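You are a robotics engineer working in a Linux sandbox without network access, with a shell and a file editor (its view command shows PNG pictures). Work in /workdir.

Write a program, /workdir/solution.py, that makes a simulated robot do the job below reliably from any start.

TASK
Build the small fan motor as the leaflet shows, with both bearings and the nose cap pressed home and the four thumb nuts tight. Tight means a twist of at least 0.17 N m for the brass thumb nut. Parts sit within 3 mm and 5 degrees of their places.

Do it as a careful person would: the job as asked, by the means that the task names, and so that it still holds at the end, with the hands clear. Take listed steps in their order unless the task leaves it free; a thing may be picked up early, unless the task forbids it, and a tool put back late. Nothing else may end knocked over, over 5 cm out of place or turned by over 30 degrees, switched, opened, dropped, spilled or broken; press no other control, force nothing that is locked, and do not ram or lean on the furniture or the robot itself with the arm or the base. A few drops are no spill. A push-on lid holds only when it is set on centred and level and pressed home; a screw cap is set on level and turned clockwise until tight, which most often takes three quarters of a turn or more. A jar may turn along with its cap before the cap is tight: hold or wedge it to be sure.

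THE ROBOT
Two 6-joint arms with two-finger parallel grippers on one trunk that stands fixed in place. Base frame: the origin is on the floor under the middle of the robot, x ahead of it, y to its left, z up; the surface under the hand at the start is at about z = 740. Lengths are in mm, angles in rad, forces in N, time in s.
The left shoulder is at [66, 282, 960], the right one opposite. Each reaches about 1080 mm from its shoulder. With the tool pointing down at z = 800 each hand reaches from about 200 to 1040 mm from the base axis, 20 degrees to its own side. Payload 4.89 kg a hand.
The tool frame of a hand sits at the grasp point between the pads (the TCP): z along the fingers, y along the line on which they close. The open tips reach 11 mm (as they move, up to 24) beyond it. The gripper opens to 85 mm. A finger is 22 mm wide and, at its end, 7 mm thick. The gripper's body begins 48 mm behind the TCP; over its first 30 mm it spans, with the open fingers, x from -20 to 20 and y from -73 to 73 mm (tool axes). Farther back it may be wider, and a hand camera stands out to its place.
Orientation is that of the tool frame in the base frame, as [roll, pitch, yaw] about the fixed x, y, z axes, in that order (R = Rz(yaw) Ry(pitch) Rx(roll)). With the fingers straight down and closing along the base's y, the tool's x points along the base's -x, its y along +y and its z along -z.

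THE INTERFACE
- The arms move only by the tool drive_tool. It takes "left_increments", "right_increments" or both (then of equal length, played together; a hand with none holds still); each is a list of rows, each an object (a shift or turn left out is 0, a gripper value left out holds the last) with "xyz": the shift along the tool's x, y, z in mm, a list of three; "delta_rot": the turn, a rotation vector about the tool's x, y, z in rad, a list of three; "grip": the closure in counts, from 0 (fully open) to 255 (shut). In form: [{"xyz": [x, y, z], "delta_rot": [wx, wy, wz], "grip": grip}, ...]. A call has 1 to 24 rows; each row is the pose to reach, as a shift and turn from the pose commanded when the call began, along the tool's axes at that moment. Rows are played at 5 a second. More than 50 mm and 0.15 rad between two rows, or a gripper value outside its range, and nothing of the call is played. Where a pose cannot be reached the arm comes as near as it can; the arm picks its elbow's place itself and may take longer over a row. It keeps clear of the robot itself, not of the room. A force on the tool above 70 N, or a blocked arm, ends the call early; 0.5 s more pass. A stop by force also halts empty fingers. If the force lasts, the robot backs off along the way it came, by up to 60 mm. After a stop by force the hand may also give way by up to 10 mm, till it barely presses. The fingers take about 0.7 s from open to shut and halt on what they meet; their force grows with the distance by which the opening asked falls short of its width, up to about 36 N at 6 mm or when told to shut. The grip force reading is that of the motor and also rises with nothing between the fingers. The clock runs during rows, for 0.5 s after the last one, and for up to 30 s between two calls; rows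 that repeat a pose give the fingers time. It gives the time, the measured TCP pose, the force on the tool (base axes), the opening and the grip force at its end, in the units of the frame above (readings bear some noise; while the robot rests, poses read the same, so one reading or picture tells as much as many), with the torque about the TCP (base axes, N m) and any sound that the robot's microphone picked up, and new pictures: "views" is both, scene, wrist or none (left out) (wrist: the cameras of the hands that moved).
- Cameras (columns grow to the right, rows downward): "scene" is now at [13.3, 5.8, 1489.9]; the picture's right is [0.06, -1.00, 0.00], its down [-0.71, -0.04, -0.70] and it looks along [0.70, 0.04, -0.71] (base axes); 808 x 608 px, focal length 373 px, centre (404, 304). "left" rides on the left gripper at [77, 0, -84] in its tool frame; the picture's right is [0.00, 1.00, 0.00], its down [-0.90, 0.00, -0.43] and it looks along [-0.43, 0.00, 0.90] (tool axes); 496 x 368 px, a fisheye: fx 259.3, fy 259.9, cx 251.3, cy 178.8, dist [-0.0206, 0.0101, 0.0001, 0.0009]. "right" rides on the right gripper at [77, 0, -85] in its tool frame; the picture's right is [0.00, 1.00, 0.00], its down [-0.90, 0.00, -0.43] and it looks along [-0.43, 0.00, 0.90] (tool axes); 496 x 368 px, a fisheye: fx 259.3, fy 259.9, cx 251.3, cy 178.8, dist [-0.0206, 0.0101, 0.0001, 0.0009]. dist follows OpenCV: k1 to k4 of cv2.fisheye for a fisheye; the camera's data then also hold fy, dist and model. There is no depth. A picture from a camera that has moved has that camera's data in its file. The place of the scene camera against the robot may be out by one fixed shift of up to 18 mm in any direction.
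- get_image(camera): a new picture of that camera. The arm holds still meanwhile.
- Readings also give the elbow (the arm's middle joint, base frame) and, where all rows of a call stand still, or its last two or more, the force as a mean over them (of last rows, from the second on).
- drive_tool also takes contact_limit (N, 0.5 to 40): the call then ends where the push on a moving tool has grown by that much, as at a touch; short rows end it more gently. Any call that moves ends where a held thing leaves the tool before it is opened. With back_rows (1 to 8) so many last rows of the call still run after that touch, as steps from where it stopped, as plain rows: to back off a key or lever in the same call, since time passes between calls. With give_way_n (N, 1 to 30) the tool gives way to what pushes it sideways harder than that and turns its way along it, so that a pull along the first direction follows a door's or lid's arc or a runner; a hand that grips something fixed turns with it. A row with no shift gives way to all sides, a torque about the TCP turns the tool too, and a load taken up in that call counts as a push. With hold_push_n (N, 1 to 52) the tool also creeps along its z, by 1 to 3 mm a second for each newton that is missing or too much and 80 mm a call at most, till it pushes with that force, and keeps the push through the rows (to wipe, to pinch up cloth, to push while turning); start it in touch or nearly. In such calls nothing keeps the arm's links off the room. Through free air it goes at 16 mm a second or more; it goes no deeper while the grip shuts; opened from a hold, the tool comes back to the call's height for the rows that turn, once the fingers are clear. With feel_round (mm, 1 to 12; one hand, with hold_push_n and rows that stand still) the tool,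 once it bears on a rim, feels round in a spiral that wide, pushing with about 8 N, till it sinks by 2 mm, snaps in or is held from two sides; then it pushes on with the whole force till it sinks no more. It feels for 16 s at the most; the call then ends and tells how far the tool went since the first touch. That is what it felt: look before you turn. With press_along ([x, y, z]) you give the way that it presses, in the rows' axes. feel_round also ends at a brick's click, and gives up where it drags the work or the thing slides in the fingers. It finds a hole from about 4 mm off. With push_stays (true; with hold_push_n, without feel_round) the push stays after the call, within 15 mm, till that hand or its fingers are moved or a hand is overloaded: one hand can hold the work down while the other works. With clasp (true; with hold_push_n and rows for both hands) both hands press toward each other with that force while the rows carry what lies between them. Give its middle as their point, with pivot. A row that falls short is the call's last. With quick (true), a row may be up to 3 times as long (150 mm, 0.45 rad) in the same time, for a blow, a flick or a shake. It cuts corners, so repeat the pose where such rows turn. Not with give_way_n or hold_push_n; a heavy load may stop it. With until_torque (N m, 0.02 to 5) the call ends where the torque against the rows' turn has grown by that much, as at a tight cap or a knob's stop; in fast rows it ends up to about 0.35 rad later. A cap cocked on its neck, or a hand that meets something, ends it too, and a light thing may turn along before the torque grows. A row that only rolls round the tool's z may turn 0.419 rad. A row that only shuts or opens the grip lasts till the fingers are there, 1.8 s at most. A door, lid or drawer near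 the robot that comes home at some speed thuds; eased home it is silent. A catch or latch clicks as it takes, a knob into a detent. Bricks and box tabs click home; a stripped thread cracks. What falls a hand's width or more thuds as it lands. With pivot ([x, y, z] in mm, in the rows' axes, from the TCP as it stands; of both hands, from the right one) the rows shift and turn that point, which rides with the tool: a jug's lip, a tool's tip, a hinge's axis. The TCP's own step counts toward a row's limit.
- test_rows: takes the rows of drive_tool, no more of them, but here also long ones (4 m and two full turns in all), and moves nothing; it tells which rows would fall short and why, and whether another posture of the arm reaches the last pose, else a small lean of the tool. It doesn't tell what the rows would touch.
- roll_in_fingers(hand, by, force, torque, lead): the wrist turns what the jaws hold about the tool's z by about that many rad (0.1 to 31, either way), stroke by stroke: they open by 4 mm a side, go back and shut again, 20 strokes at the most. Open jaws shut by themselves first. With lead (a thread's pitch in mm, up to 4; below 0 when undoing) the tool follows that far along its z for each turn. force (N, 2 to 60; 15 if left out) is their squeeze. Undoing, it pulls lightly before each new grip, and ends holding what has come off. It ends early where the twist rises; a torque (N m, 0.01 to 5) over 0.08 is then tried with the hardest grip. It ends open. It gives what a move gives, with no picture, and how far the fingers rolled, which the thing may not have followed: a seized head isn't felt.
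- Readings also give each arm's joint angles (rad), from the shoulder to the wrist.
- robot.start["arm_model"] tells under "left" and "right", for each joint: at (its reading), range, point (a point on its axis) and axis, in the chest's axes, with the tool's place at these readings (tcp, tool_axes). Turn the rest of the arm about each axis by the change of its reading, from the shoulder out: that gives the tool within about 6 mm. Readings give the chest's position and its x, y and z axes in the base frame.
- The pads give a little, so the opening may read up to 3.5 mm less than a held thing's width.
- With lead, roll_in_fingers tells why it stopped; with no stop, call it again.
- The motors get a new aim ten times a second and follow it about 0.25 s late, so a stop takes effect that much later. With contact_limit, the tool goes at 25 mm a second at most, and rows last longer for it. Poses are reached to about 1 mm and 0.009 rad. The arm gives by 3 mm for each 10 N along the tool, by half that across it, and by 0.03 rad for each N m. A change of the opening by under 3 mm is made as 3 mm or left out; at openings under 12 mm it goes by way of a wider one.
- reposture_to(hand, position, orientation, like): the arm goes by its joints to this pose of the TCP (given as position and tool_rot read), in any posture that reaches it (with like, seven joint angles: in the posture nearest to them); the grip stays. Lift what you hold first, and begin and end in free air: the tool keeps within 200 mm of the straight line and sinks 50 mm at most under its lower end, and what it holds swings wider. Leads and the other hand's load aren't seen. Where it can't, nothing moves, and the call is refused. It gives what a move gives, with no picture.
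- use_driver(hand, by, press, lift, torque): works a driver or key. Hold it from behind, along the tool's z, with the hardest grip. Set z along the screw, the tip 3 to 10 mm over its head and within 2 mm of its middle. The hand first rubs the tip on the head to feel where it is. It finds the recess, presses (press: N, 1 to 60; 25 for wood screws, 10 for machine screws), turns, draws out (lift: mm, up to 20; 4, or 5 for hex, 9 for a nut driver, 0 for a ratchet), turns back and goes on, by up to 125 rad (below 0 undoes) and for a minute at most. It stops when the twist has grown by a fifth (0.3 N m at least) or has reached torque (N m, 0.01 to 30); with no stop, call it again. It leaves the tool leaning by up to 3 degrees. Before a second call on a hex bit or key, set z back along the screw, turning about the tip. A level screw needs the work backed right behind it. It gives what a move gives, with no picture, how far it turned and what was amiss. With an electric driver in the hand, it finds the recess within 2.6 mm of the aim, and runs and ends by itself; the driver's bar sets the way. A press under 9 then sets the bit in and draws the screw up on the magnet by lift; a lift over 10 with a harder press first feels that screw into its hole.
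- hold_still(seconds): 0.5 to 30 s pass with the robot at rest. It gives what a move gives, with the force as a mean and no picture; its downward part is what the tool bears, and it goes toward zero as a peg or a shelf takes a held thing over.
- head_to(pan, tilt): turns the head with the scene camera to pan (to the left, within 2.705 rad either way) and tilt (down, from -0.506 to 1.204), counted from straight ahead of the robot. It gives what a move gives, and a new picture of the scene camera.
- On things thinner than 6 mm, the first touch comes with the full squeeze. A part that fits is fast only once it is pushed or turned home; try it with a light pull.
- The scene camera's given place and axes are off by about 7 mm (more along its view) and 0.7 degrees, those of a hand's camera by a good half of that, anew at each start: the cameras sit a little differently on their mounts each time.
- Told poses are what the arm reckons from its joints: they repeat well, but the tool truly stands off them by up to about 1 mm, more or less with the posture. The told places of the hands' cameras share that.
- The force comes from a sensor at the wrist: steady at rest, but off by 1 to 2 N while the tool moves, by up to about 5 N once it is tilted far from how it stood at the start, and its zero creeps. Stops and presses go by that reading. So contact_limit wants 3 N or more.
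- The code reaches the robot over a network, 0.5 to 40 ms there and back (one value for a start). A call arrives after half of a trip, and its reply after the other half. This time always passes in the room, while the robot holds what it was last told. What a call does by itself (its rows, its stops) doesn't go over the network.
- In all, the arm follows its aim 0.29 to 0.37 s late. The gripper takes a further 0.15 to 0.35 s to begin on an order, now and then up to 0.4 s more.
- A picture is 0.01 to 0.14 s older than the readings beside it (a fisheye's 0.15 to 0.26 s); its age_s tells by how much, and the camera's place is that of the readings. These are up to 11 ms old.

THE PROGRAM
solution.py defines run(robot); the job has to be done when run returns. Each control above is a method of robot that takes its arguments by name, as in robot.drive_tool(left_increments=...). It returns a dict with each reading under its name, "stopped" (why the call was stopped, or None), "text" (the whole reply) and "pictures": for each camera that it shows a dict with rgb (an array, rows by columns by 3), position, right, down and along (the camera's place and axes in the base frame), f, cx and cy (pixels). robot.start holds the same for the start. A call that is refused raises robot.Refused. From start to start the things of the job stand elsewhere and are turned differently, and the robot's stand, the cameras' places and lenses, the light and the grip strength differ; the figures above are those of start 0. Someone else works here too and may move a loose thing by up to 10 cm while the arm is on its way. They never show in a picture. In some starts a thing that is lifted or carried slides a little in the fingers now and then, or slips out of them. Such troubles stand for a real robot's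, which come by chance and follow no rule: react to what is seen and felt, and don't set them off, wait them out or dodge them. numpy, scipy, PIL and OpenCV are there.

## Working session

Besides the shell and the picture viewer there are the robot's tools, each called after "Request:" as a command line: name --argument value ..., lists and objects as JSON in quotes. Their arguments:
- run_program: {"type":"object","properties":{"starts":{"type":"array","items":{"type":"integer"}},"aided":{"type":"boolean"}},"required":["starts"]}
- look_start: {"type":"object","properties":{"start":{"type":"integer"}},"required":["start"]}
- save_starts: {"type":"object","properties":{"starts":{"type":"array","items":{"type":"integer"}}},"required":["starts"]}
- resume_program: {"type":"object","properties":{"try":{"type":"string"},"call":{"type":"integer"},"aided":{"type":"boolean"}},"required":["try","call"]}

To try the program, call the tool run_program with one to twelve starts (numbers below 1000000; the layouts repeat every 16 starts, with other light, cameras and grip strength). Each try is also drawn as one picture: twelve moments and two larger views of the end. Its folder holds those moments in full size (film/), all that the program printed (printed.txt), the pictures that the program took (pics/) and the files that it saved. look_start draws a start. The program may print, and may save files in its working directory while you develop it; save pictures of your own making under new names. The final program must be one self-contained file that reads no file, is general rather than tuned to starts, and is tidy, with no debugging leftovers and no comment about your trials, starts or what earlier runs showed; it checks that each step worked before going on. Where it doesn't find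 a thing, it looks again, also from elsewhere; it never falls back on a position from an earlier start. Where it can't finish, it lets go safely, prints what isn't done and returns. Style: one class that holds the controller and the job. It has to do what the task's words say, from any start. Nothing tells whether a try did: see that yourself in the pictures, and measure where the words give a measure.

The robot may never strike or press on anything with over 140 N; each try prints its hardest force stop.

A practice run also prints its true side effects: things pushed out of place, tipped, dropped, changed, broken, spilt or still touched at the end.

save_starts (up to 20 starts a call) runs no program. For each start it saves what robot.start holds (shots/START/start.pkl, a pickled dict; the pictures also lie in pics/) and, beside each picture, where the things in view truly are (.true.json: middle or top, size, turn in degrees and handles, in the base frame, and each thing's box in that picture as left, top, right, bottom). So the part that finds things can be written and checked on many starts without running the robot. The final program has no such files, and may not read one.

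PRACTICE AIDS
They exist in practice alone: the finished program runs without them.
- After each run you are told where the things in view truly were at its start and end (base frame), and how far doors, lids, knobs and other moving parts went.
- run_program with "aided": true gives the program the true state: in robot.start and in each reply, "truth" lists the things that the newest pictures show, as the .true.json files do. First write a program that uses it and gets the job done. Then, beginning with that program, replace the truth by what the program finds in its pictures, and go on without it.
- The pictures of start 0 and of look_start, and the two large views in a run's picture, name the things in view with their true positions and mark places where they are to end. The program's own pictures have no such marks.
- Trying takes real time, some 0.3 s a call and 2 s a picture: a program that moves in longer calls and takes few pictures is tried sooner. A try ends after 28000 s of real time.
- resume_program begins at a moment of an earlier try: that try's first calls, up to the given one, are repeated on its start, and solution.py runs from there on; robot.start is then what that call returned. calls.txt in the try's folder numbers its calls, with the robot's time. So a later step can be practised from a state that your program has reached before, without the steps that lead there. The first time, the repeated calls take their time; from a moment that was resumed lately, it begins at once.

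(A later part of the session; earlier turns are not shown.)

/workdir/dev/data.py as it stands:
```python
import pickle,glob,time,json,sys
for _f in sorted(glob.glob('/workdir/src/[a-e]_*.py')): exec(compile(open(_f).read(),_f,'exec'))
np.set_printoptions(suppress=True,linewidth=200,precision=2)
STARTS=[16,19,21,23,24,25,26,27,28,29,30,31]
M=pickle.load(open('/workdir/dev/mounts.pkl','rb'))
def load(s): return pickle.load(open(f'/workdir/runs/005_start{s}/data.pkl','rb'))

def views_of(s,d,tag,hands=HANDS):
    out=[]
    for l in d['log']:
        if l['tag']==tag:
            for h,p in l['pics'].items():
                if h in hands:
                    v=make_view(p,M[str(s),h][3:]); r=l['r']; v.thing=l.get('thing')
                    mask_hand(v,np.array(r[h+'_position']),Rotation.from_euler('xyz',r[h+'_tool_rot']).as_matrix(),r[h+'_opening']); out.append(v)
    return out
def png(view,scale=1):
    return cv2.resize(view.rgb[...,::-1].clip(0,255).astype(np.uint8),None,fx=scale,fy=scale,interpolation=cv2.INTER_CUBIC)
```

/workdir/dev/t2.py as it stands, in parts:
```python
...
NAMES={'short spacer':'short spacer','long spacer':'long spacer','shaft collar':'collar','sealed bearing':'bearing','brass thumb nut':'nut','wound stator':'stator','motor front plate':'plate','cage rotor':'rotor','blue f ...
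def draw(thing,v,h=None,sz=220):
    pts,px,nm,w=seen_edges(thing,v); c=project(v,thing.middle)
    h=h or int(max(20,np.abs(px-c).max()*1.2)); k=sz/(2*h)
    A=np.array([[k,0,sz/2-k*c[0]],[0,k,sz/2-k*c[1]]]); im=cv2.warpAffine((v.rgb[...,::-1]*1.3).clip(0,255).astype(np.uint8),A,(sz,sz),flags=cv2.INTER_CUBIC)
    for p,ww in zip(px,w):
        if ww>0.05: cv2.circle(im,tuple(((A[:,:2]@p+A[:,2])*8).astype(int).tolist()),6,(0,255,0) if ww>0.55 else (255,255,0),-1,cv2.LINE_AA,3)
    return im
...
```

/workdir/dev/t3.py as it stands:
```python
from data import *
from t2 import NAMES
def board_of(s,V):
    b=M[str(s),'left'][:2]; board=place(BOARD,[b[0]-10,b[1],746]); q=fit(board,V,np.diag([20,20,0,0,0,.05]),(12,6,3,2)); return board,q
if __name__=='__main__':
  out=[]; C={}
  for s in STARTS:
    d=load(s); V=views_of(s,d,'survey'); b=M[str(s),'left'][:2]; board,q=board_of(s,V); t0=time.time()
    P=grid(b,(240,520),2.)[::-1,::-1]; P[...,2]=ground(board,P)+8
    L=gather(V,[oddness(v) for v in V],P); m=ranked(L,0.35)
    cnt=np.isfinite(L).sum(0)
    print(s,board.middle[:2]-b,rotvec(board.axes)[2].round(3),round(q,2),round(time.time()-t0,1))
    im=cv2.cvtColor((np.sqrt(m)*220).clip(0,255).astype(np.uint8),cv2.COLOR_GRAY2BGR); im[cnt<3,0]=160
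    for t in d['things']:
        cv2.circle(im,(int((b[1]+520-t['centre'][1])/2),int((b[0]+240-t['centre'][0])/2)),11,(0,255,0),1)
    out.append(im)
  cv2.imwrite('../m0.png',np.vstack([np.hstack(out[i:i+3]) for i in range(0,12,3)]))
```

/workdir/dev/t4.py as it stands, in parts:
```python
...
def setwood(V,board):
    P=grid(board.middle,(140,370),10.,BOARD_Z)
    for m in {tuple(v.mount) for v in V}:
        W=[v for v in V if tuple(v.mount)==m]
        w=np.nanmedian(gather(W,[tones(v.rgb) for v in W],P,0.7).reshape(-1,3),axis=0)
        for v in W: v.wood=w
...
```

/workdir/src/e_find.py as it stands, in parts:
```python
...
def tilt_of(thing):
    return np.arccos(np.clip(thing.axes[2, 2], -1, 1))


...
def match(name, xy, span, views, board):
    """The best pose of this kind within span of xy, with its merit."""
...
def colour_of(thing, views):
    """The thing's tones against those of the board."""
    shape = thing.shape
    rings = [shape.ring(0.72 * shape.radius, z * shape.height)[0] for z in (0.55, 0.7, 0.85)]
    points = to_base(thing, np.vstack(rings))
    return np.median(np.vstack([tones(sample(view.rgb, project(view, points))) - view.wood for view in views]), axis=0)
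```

```bash
cd /workdir/dev && cat > t5.py <<'E'
from data import *
from t2 import NAMES
R=pickle.load(open('R0.pkl','rb'))+pickle.load(open('R1.pkl','rb'))
from collections import defaultdict
S=defaultdict(list); seen={}
for r in R:
    if r['truth']:
        k=(r['s'],tuple(r['truth']['centre'])); n=NAMES[r['truth']['name']]
        if n in r['res'] and (k not in seen or r['res'][n].merit>seen[k]['res'][n].merit): seen[k]=r
for s in STARTS:
    for t in load(s)['things']:
        if NAMES[t['name']] in R[0]['res'] and (s,tuple(t['centre'])) not in seen: print('MISSED',s,t['name'],t['centre'],t['tilt'])
for r in seen.values():
    t=r['truth']; n=NAMES[t['name']]; me=r['res'][n]; other=max((v for k,v in r['res'].items() if k!=n),key=lambda v:v.merit)
    e=np.linalg.norm(me.middle-t['centre']); ti=np.degrees(tilt_of(me))
    S[n].append([r['g'],me.merit,me.share,*me.col])
    if other.merit>me.merit-0.03 or e>2.5 or abs(min(ti,180-ti)-min(t['tilt'],180-t['tilt']))>8 or me.merit<0.5:
        print(r['s'],n,r['rel'].round(),'tilt',t['tilt'],round(ti),'e %.1f'%e,'m %.2f sh %.2f'%(me.merit,me.share),'|',other.name,'%.2f %.2f'%(other.merit,other.share),round(np.degrees(tilt_of(other))),me.col)
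for n,v in S.items(): print(n,len(v),'min',np.min(v,0),'med',np.median(v,0),'max',np.max(v,0))
U=[(max(r['res'].values(),key=lambda v:v.merit),r) for r in R if not r['truth']]
print(np.histogram([u.merit for u,r in U],np.arange(0,1,.1))[0],np.histogram([r['g'] for u,r in U],np.arange(0.05,.5,.05))[0])
for u,r in sorted(U,key=lambda x:-x[0].merit)[:75]: print(r['s'],u.name,(u.middle[:2]-r['p'][:2]+r['rel']).round(),round(np.degrees(tilt_of(u))),'%.2f %.2f g%.2f'%(u.merit,u.share,r['g']),u.col)
E
python3 t5.py
```

```text
21 long spacer [-178. -176.] tilt 90 95 e 10.8 m 0.29 sh 0.61 | bearing 0.37 0.43 99 [-0.55 -0.12 -0.22]
24 short spacer [130. 400.] tilt 90 89 e 0.8 m 0.48 sh 0.71 | long spacer 0.45 0.65 98 [-1.19  0.01 -0.11]
24 bearing [158.  80.] tilt 44 45 e 1.0 m 0.50 sh 0.50 | cap 0.27 0.44 89 [-0.39  0.17  0.  ]
28 long spacer [-138. -416.] tilt 90 88 e 0.7 m 0.40 sh 0.44 | bearing 0.55 0.41 86 [-0.16 -0.09 -0.2 ]
23 long spacer [-174. -224.] tilt 90 92 e 6.0 m 0.45 sh 0.67 | short spacer 0.34 0.62 90 [-0.52 -0.04 -0.16]
23 nut [ 178. -148.] tilt 160 180 e 4.6 m 0.34 sh 0.42 | cap 0.47 0.52 20 [-0.58  0.16  0.49]
bearing 24 min [ 0.31  0.5   0.5  -0.72  0.13 -0.03] med [ 0.56  0.8   0.64 -0.19  0.28  0.11] max [0.86 0.88 0.81 0.04 0.37 0.26]
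long spacer 48 min [ 0.18  0.29  0.44 -0.91 -0.12 -0.25] med [ 0.39  0.68  0.77 -0.33 -0.08 -0.19] max [ 0.53  0.76  0.94 -0.02  0.02 -0.04]
short spacer 48 min [ 0.43  0.48  0.54 -1.49 -0.03 -0.17] med [ 0.82  0.75  0.84 -1.17  0.   -0.12] max [ 1.07  0.8   0.97 -0.82  0.07 -0.03]
collar 12 min [ 0.92  0.62  0.76 -0.77  0.02  0.34] med [ 1.04  0.76  0.82 -0.44  0.08  0.42] max [ 1.17  0.79  0.88 -0.03  0.15  0.53]
nut 20 min [ 0.84  0.34  0.42 -0.67 -0.01  0.34] med [ 1.01  0.74  0.72 -0.2   0.09  0.46] max [1.27 0.78 0.87 0.24 0.16 0.53]
[ 43 150 305 379 181  99  39  26   5] [358 485 170  60  24  18  28  13]
30 cap [ -16. -282.] 0 0.83 0.86 g0.89 [-1.05 -0.01 -0.12]
31 cap [ -89. -235.] 0 0.82 0.92 g0.77 [-0.99 -0.01 -0.13]
25 cap [  15. -260.] 0 0.82 0.76 g0.85 [-1.01 -0.   -0.13]
27 cap [ -41. -225.] 0 0.82 0.83 g0.85 [-1.02 -0.02 -0.13]
23 cap [-124. -229.] 0 0.82 0.65 g0.84 [-1.01  0.   -0.1 ]
27 nut [ -61. -168.] 0 0.79 0.76 g1.13 [0.19 0.06 0.44]
26 cap [131. -45.] 0 0.78 0.85 g0.83 [-0.91 -0.01 -0.12]
24 nut [-113. -407.] 0 0.78 0.78 g1.17 [0.18 0.03 0.43]
30 nut [ -36. -428.] 0 0.78 0.77 g1.28 [-0.27  0.1   0.47]
24 nut [ -17. -317.] 0 0.78 0.73 g0.89 [0.14 0.02 0.4 ]
21 nut [-152. -347.] 0 0.78 0.70 g0.81 [ 0.17 -0.01  0.33]
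29 nut [  32. -416.] 0 0.77 0.73 g0.95 [-0.13  0.09  0.46]
19 nut [ -34. -432.] 0 0.77 0.75 g1.13 [-0.13  0.07  0.47]
28 nut [ -44. -333.] 0 0.77 0.71 g0.96 [-0.06  0.08  0.47]
31 nut [-138. -372.] 0 0.76 0.70 g0.92 [ 0.39 -0.13  0.2 ]
26 nut [ -97. -431.] 0 0.76 0.72 g1.11 [-0.12  0.09  0.43]
26 nut [ -23. -219.] 0 0.75 0.73 g0.89 [0.07 0.05 0.44]
23 nut [ 127. -341.] 0 0.75 0.80 g1.00 [-0.41  0.13  0.53]
30 nut [  61. -269.] 0 0.75 0.76 g1.02 [-0.25  0.1   0.45]
26 nut [ 101. -343.] 0 0.75 0.73 g1.09 [-0.34  0.11  0.49]
16 nut [-103. -403.] 0 0.75 0.61 g1.10 [0.13 0.07 0.44]
23 nut [  -7. -288.] 0 0.75 0.72 g0.94 [-0.06  0.05  0.42]
16 nut [ -21. -258.] 0 0.75 0.87 g1.18 [-0.3   0.1   0.47]
29 nut [ -18. -369.] 0 0.74 0.80 g0.78 [ 0.3 -0.1  0.2]
23 nut [  -9. -382.] 0 0.74 0.71 g0.90 [-0.1   0.06  0.41]
25 nut [  76. -407.] 0 0.74 0.71 g1.05 [-0.46  0.12  0.49]
29 nut [  63. -269.] 0 0.73 0.73 g1.05 [-0.15  0.08  0.44]
19 nut [ -88. -293.] 0 0.73 0.73 g1.05 [ 0.25 -0.07  0.29]
25 nut [  90. -288.] 0 0.73 0.71 g0.97 [-0.41  0.11  0.48]
27 nut [-161. -418.] 0 0.72 0.87 g1.15 [-0.21  0.1   0.44]
29 bearing [-169.  334.] 91 0.70 0.79 g0.21 [-0.59  0.03 -0.07]
28 nut [-172.  -40.] 0 0.70 0.64 g1.06 [-0.03  0.08  0.45]
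27 bearing [-168. -306.] 87 0.69 0.69 g0.15 [-0.43  0.01 -0.11]
23 bearing [-170.  349.] 91 0.69 0.80 g0.16 [-0.53  0.02 -0.08]
19 bearing [ 147. -167.] 67 0.69 0.68 g0.08 [-0.42  0.03 -0.07]
27 bearing [-169.  114.] 93 0.69 0.62 g0.16 [-0.52  0.03 -0.06]
16 nut [-204. -362.] 180 0.68 0.72 g1.73 [-0.03  0.09  0.43]
28 cap [ 216. -337.] 89 0.68 0.82 g0.50 [-1.09 -0.01 -0.14]
23 bearing [-168. -339.] 89 0.67 0.77 g0.14 [-0.51  0.04 -0.05]
16 bearing [-169.  -11.] 90 0.67 0.63 g0.11 [-0.26  0.01 -0.06]
16 cap [ 162. -339.] 96 0.66 0.75 g0.83 [-1.48  0.   -0.12]
27 bearing [-169. -321.] 94 0.66 0.79 g0.15 [-0.43  0.03 -0.07]
27 bearing [-169.  268.] 93 0.66 0.73 g0.12 [-0.52  0.03 -0.06]
27 bearing [-169.  333.] 93 0.65 0.81 g0.17 [-0.61  0.02 -0.07]
26 bearing [ 147. -214.] 67 0.65 0.57 g0.10 [-0.33  0.03 -0.07]
24 cap [ 156. -292.] 0 0.64 0.67 g0.77 [-1.03 -0.01 -0.13]
31 bearing [ 138. -347.] 61 0.64 0.63 g0.12 [ 0.03  0.   -0.01]
27 bearing [ 187. -268.] 63 0.64 0.76 g0.23 [-0.41  0.04 -0.08]
28 bearing [139.  81.] 66 0.63 0.79 g0.07 [ 0.05 -0.01 -0.01]
24 bearing [-170. -136.] 90 0.63 0.69 g0.12 [-0.54  0.01 -0.1 ]
19 bearing [ 138. -360.] 67 0.63 0.72 g0.11 [-0.06  0.   -0.  ]
21 bearing [ 138. -338.] 63 0.63 0.68 g0.11 [ 0.05 -0.   -0.  ]
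23 bearing [-170.  175.] 91 0.63 0.65 g0.13 [-0.47  0.03 -0.07]
19 bearing [ 138. -360.] 67 0.63 0.73 g0.11 [-0.06  0.   -0.  ]
28 bearing [139. 183.] 66 0.63 0.62 g0.17 [ 0.08 -0.01 -0.01]
30 bearing [-161.  181.] 88 0.62 0.74 g0.13 [0.07 0.01 0.01]
27 bearing [-169.  -89.] 94 0.62 0.74 g0.17 [-0.5   0.   -0.11]
23 bearing [-170.  180.] 89 0.62 0.71 g0.08 [-0.49  0.03 -0.05]
30 bearing [ 140. -350.] 64 0.62 0.54 g0.15 [ 0.03 -0.   -0.01]
31 bearing [138. 349.] 61 0.62 0.59 g0.10 [-0.02 -0.01 -0.02]
31 bearing [ 138. -156.] 61 0.61 0.70 g0.12 [ 0.01 -0.01 -0.02]
24 bearing [-169. -319.] 90 0.61 0.62 g0.14 [-0.51  0.03 -0.06]
27 bearing [-210.  -99.] 103 0.61 0.76 g0.10 [-0.56 -0.09 -0.22]
24 bearing [-169. -319.] 90 0.61 0.62 g0.14 [-0.5   0.03 -0.06]
26 bearing [ 148. -255.] 66 0.61 0.76 g0.08 [-0.29  0.03 -0.07]
27 bearing [-210. -100.] 103 0.61 0.76 g0.12 [-0.56 -0.09 -0.22]
27 bearing [-210. -338.] 103 0.61 0.64 g0.13 [-0.34 -0.1  -0.23]
29 bearing [-167. -332.] 90 0.61 0.79 g0.13 [-0.47  0.04 -0.05]
31 bearing [ 137. -290.] 61 0.60 0.43 g0.09 [ 0.06 -0.    0.  ]
27 bearing [-210. -319.] 103 0.60 0.71 g0.13 [-0.34 -0.1  -0.23]
26 bearing [138.  77.] 65 0.60 0.79 g0.07 [ 0.04 -0.01 -0.01]
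27 bearing [-210. -279.] 103 0.60 0.71 g0.10 [-0.45 -0.1  -0.23]
27 bearing [-210.  105.] 102 0.60 0.65 g0.08 [-0.58 -0.09 -0.22]
27 bearing [-210. -220.] 103 0.60 0.47 g0.11 [-0.55 -0.1  -0.24]
26 bearing [ 138. -176.] 66 0.60 0.65 g0.17 [ 0.01 -0.   -0.  ]
```

```bash
cd /workdir/dev && cat > t6.py <<'E'
from data import *
from t2 import NAMES,draw
from t3 import board_of
from t4 import setwood
out=[]
for s in STARTS:
    d=load(s); V=views_of(s,d,'survey'); C=views_of(s,d,'close'); board,q=board_of(s,V); setwood(V+C,board)
    for i in range(0,len(C),3):
        t=C[i].thing; n=NAMES[t['name']]
        if t['tilt'] and not (n=='bearing' and s>23) and not(n=='short spacer' and s>21):
            W=C[i:i+3]; m=match(n,np.array(t['centre'])+[1,-2,0],8,W,board)
            print(s,n,t['tilt'],t['yaw'],round(np.degrees(tilt_of(m))),m.middle-t['centre'],'%.2f %.2f'%(m.merit,m.share),colour_of(m,W))
            out.append(np.vstack([draw(m,v,h=None if n=='plate' else 45,sz=160) for v in W]))
cv2.imwrite('../m0.png',np.hstack(out))
E
python3 t6.py
```

```text
16 bearing 46 -144.0 46 [ 0.84  0.28 -0.21] 0.78 0.73 [-0.32  0.47  0.55]
19 bearing 30 164.0 30 [ 0.78  0.43 -0.33] 0.81 0.87 [-0.32  0.39  0.28]
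19 collar 90 2.0 91 [ 0.68 -0.15 -0.61] 0.69 0.82 [-0.73  0.15  0.59]
21 short spacer 90 -8.0 90 [ 0.63 -0.21 -0.52] 0.69 0.85 [-1.08 -0.03 -0.16]
21 long spacer 90 90.0 92 [-0.97 -1.09 -1.08] 0.46 0.52 [-0.44 -0.09 -0.2 ]
23 bearing 42 -176.0 44 [ 0.58 -0.1   0.83] 0.73 0.56 [-0.56  0.45  0.43]
23 long spacer 90 90.0 86 [ 2.62 -4.33  1.05] 0.40 0.43 [-0.63 -0.04 -0.15]
23 nut 160 -27.0 180 [ 8.92 -2.39 -3.  ] 0.66 0.65 [-0.51 -0.07  0.32]
27 nut 72 77.0 81 [ 0.12  0.54 -0.3 ] 0.61 0.78 [-0.55  0.15  0.63]
28 long spacer 90 0.0 90 [0.72 0.05 0.42] 0.43 0.45 [-0.36 -0.08 -0.2 ]
29 plate 12 -82.0 12 [ 1.33 -0.42  0.2 ] 0.78 0.79 [-0.37 -0.09 -0.18]
```

View /workdir/m0.png

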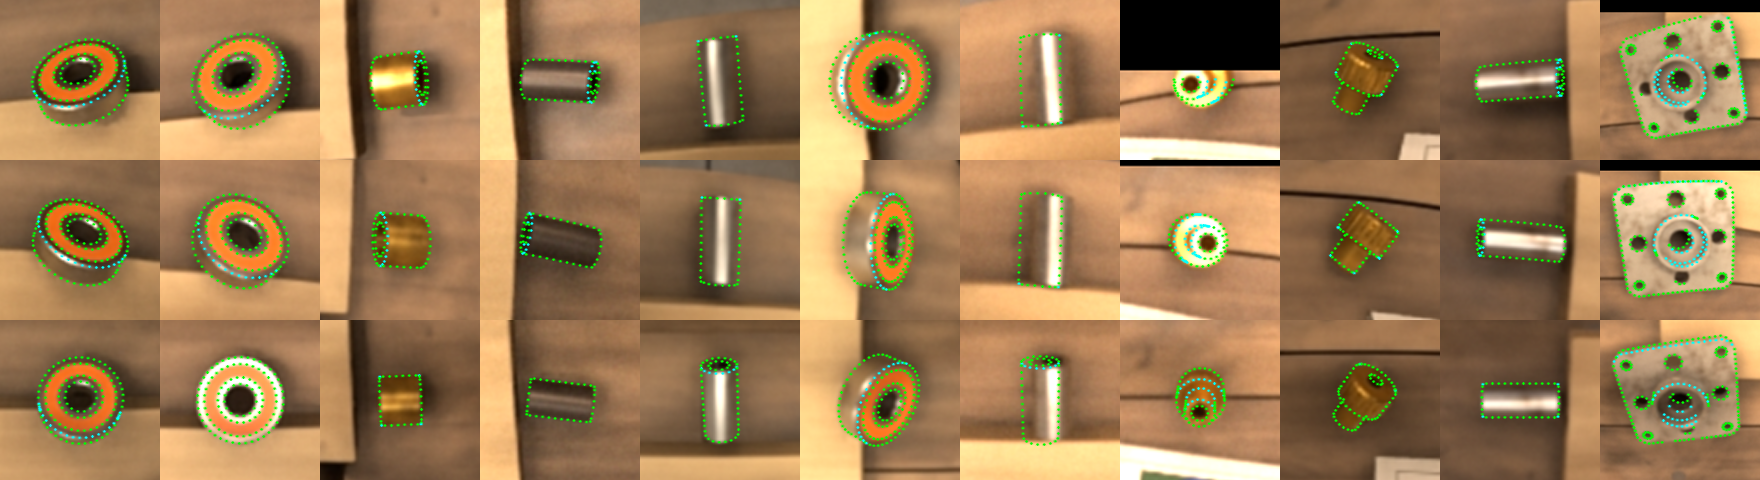

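```bash
cd /workdir; wc -l src/*.py dev/*.py; cat src/a_head.py src/b_cam.py
```

```text
   92 src/a_head.py
   70 src/b_cam.py
  176 src/c_shapes.py
   42 src/d_parts.py
  125 src/e_find.py
   40 dev/ba.py
   63 dev/base.py
   54 dev/basefit.py
   45 dev/cal.py
   27 dev/cam.py
   52 dev/ctl.py
  153 dev/ctl2.py
   18 dev/data.py
   43 dev/dims.py
   18 dev/e1.py
   27 dev/e2.py
   21 dev/e3.py
   58 dev/e4.py
   29 dev/e5.py
   70 dev/e6.py
   38 dev/e7.py
   38 dev/e8.py
   34 dev/meas.py
    1 dev/model1.py
   13 dev/mos.py
   91 dev/old_a_head.py
  121 dev/old_b_cam.py
   14 dev/t1.py
   20 dev/t2.py
   17 dev/t3.py
   32 dev/t4.py
   22 dev/t5.py
   14 dev/t6.py
    7 dev/z.py
 1685 total
"""Builds the small fan motor of the leaflet with two arms and their hand cameras."""
import itertools
from types import SimpleNamespace

import cv2
import numpy as np
from scipy.linalg import block_diag
from scipy.spatial.transform import Rotation

HANDS = ("left", "right")
SIDE = {"left": 1.0, "right": -1.0}
UP = np.array([0.0, 0.0, 1.0])
TOOL_DOWN = np.diag([-1.0, 1.0, -1.0])
CAMERA_IN_TOOL = np.array([77.0, 0.0, -84.5])
TABLE_Z, BOARD_Z = 740.0, 752.0
QUARTER = np.array([[0.0, 1, 0], [-1, 0, 0], [0, 0, 1]])


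def turn(vector):
    return Rotation.from_rotvec(vector).as_matrix()


def rotvec(matrix):
    return Rotation.from_matrix(matrix).as_rotvec()


def unit(v):
    return v / (np.linalg.norm(v, axis=-1, keepdims=True) + 1e-12)


def wrap(angle, period=2 * np.pi):
    return (angle + period / 2) % period - period / 2


def tool_axes(yaw, lean=0.0):
    """Fingers down, turned by yaw; a positive lean points them away from the camera's side."""
    return turn(UP * yaw) @ turn([0.0, -lean, 0.0]) @ TOOL_DOWN


def yaw_of(axes):
    return np.arctan2(-axes[0, 1], axes[1, 1])


def chain(model, joints):
    """Tool position and axes at these joint angles, with each joint's axis and point."""
    axis, point = np.array(model["axis"]), np.array(model["point"])
    turns = turn(axis * (joints - model["at"])[:, None])
    axes, shift = np.eye(3), np.zeros(3)
    for i in range(len(joints)):
        own = point[i] - turns[i] @ point[i]
        axis[i], point[i] = axes @ axis[i], axes @ point[i] + shift
        shift, axes = shift + axes @ own, axes @ turns[i]
    return axes @ model["tcp"] + shift, axes @ np.transpose(model["tool_axes"]), axis, point


def solve_joints(model, position, axes):
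    """Joint angles for a tool pose (chest frame) in the starting posture, or None."""
    joints = np.array(model["at"])
    for _ in range(25):
        at, now, axis, point = chain(model, joints)
        error = np.r_[(position - at) / 300, rotvec(axes @ now.T)]
        if np.abs(error).max() < 1e-3:
            joints[-1] = wrap(joints[-1])
            return joints
        jacobian = np.hstack([np.cross(axis, at - point) / 300, axis]).T
        step = jacobian.T @ np.linalg.solve(jacobian @ jacobian.T + 1e-4 * np.eye(6), error)
        joints = joints + step * min(1.0, 0.6 / np.abs(step).max())
        joints[3] = max(joints[3], 0.1)
    return None


def tip_depth(opening):
    """How far the fingertips reach beyond the TCP."""
    return 24 - 0.92 * (57.15 - np.sqrt(57.15 ** 2 - (opening / 2 - 4.85) ** 2))


def hand_boxes(opening):
    """Low and high corners of boxes that enclose the hand: fingers, palm, then body, camera and wrist."""
    inner, tip = opening / 2, tip_depth(opening)
    finger = np.array([[[-11, inner, tip - 40], [11, inner + 7.5, tip]],
                       [[-9, inner, tip - 40], [9, inner + 15, tip - 15]],
                       [[-14, inner, -50], [14, inner + 32, tip - 38]],
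                       [[-20, inner - 3, -50], [20, inner + 15, tip - 38]]])
    other = np.sort(finger * [1, -1, 1], axis=1)
    rest = [[[-20, -73, -80], [20, 73, -48]], [[-40, -40, -160], [40, 40, -78]],
            [[35, -25, -130], [100, 25, -68]], [[-60, -60, -330], [60, 60, -160]]]
    return np.concatenate([finger, other, rest])


def corners(boxes):
    picks = np.array(list(itertools.product((0, 1), repeat=3)))
    return boxes[:, picks, np.arange(3)]


def make_view(picture, mount=np.zeros(6)):
    """A hand camera's picture with its pose; mount is the camera's error (mm, then 5 mrad units)."""
    left, _, right = np.linalg.svd(np.column_stack([picture[k] for k in ("right", "down", "along")]))
    view = SimpleNamespace(
        told_origin=np.array(picture["position"], float), told_axes=left @ right, dist=picture["dist"],
        focal=np.array([picture["f"], picture["fy"]]), centre=np.array([picture["cx"], picture["cy"]]),
        rgb=cv2.GaussianBlur(picture["rgb"].astype(np.float32), (0, 0), 0.6))
    view.free = np.zeros(view.rgb.shape[:2], np.float32)
    view.free[4:-4, 4:-4] = 1
    view.grain = edge_directions(view.rgb)
    remount(view, mount)
    return view


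def edge_directions(rgb):
    """Each pixel's edge normal as a doubled angle; its length goes from 0 (plain) to 1 (a clear edge)."""
    tones = np.log(rgb + 25)
    tones = 2 * tones - tones.mean(axis=2, keepdims=True)
    x, y = (cv2.Sobel(tones, cv2.CV_32F, *order, scale=1 / 8) for order in ((1, 0), (0, 1)))
    tensor = np.stack([(x * x - y * y).mean(axis=2), 2 * (x * y).mean(axis=2), (x * x + y * y).mean(axis=2)], axis=2)
    return tensor[..., :2] / (tensor[..., 2:] + 0.035 ** 2)


def remount(view, mount):
    view.mount = mount
    view.origin = view.told_origin + view.told_axes @ mount[:3]
    view.axes = view.told_axes @ turn(mount[3:] / 200)


def mask_hand(view, position, axes, opening, margin=3):
    """Leaves the fingers and the dark rim of the lens out of the usable part of the picture."""
    rows, columns = np.indices(view.free.shape)
    hidden = (np.hypot(columns - view.centre[0], rows - view.centre[1]) > 255).astype(np.uint8)
    for box in corners(hand_boxes(opening)[:9]) @ axes.T + position:
        edges = (box[:, None, None] + np.linspace(0, 1, 4)[:, None] * (box - box[:, None])[:, :, None])
        outline = cv2.convexHull(project(view, edges.reshape(-1, 3)).round().astype(np.int32))
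        cv2.fillConvexPoly(hidden, outline, 1)
    view.free[cv2.dilate(hidden, np.ones((2 * margin + 1,) * 2)) > 0] = 0


def project(view, points):
    q = (points - view.origin) @ view.axes
    radius = np.hypot(q[..., 0], q[..., 1]) + 1e-9
    angle = np.arctan2(radius, q[..., 2])
    bent = angle * np.polyval([*view.dist[::-1], 1.0], angle * angle)
    return q[..., :2] * (bent / radius)[..., None] * view.focal + view.centre


def sample(image, pixels):
    """Bilinear look-up at pixels of any shape (..., 2); zero outside the picture."""
    flat = pixels.reshape(-1, 2).astype(np.float32)
    grid = np.pad(flat, ((0, -len(flat) % 512), (0, 0))).reshape(-1, 512, 2)
    values = cv2.remap(image, grid, None, cv2.INTER_LINEAR).reshape(-1, *image.shape[2:])
    return values[:len(flat)].reshape(pixels.shape[:-1] + image.shape[2:])


def rays(view, pixels):
    q = (np.asarray(pixels, float) - view.centre) / view.focal
    bent = np.hypot(q[..., 0], q[..., 1]) + 1e-9
    angle = bent
    for _ in range(4):
        angle = bent / np.polyval([*view.dist[::-1], 1.0], angle * angle)
    return np.concatenate([q * (np.sin(angle) / bent)[..., None], np.cos(angle)[..., None]], -1) @ view.axes.T


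def on_level(view, pixels, z):
    along = rays(view, pixels)
    return view.origin + along * ((z - view.origin[2]) / along[..., 2])[..., None]
```

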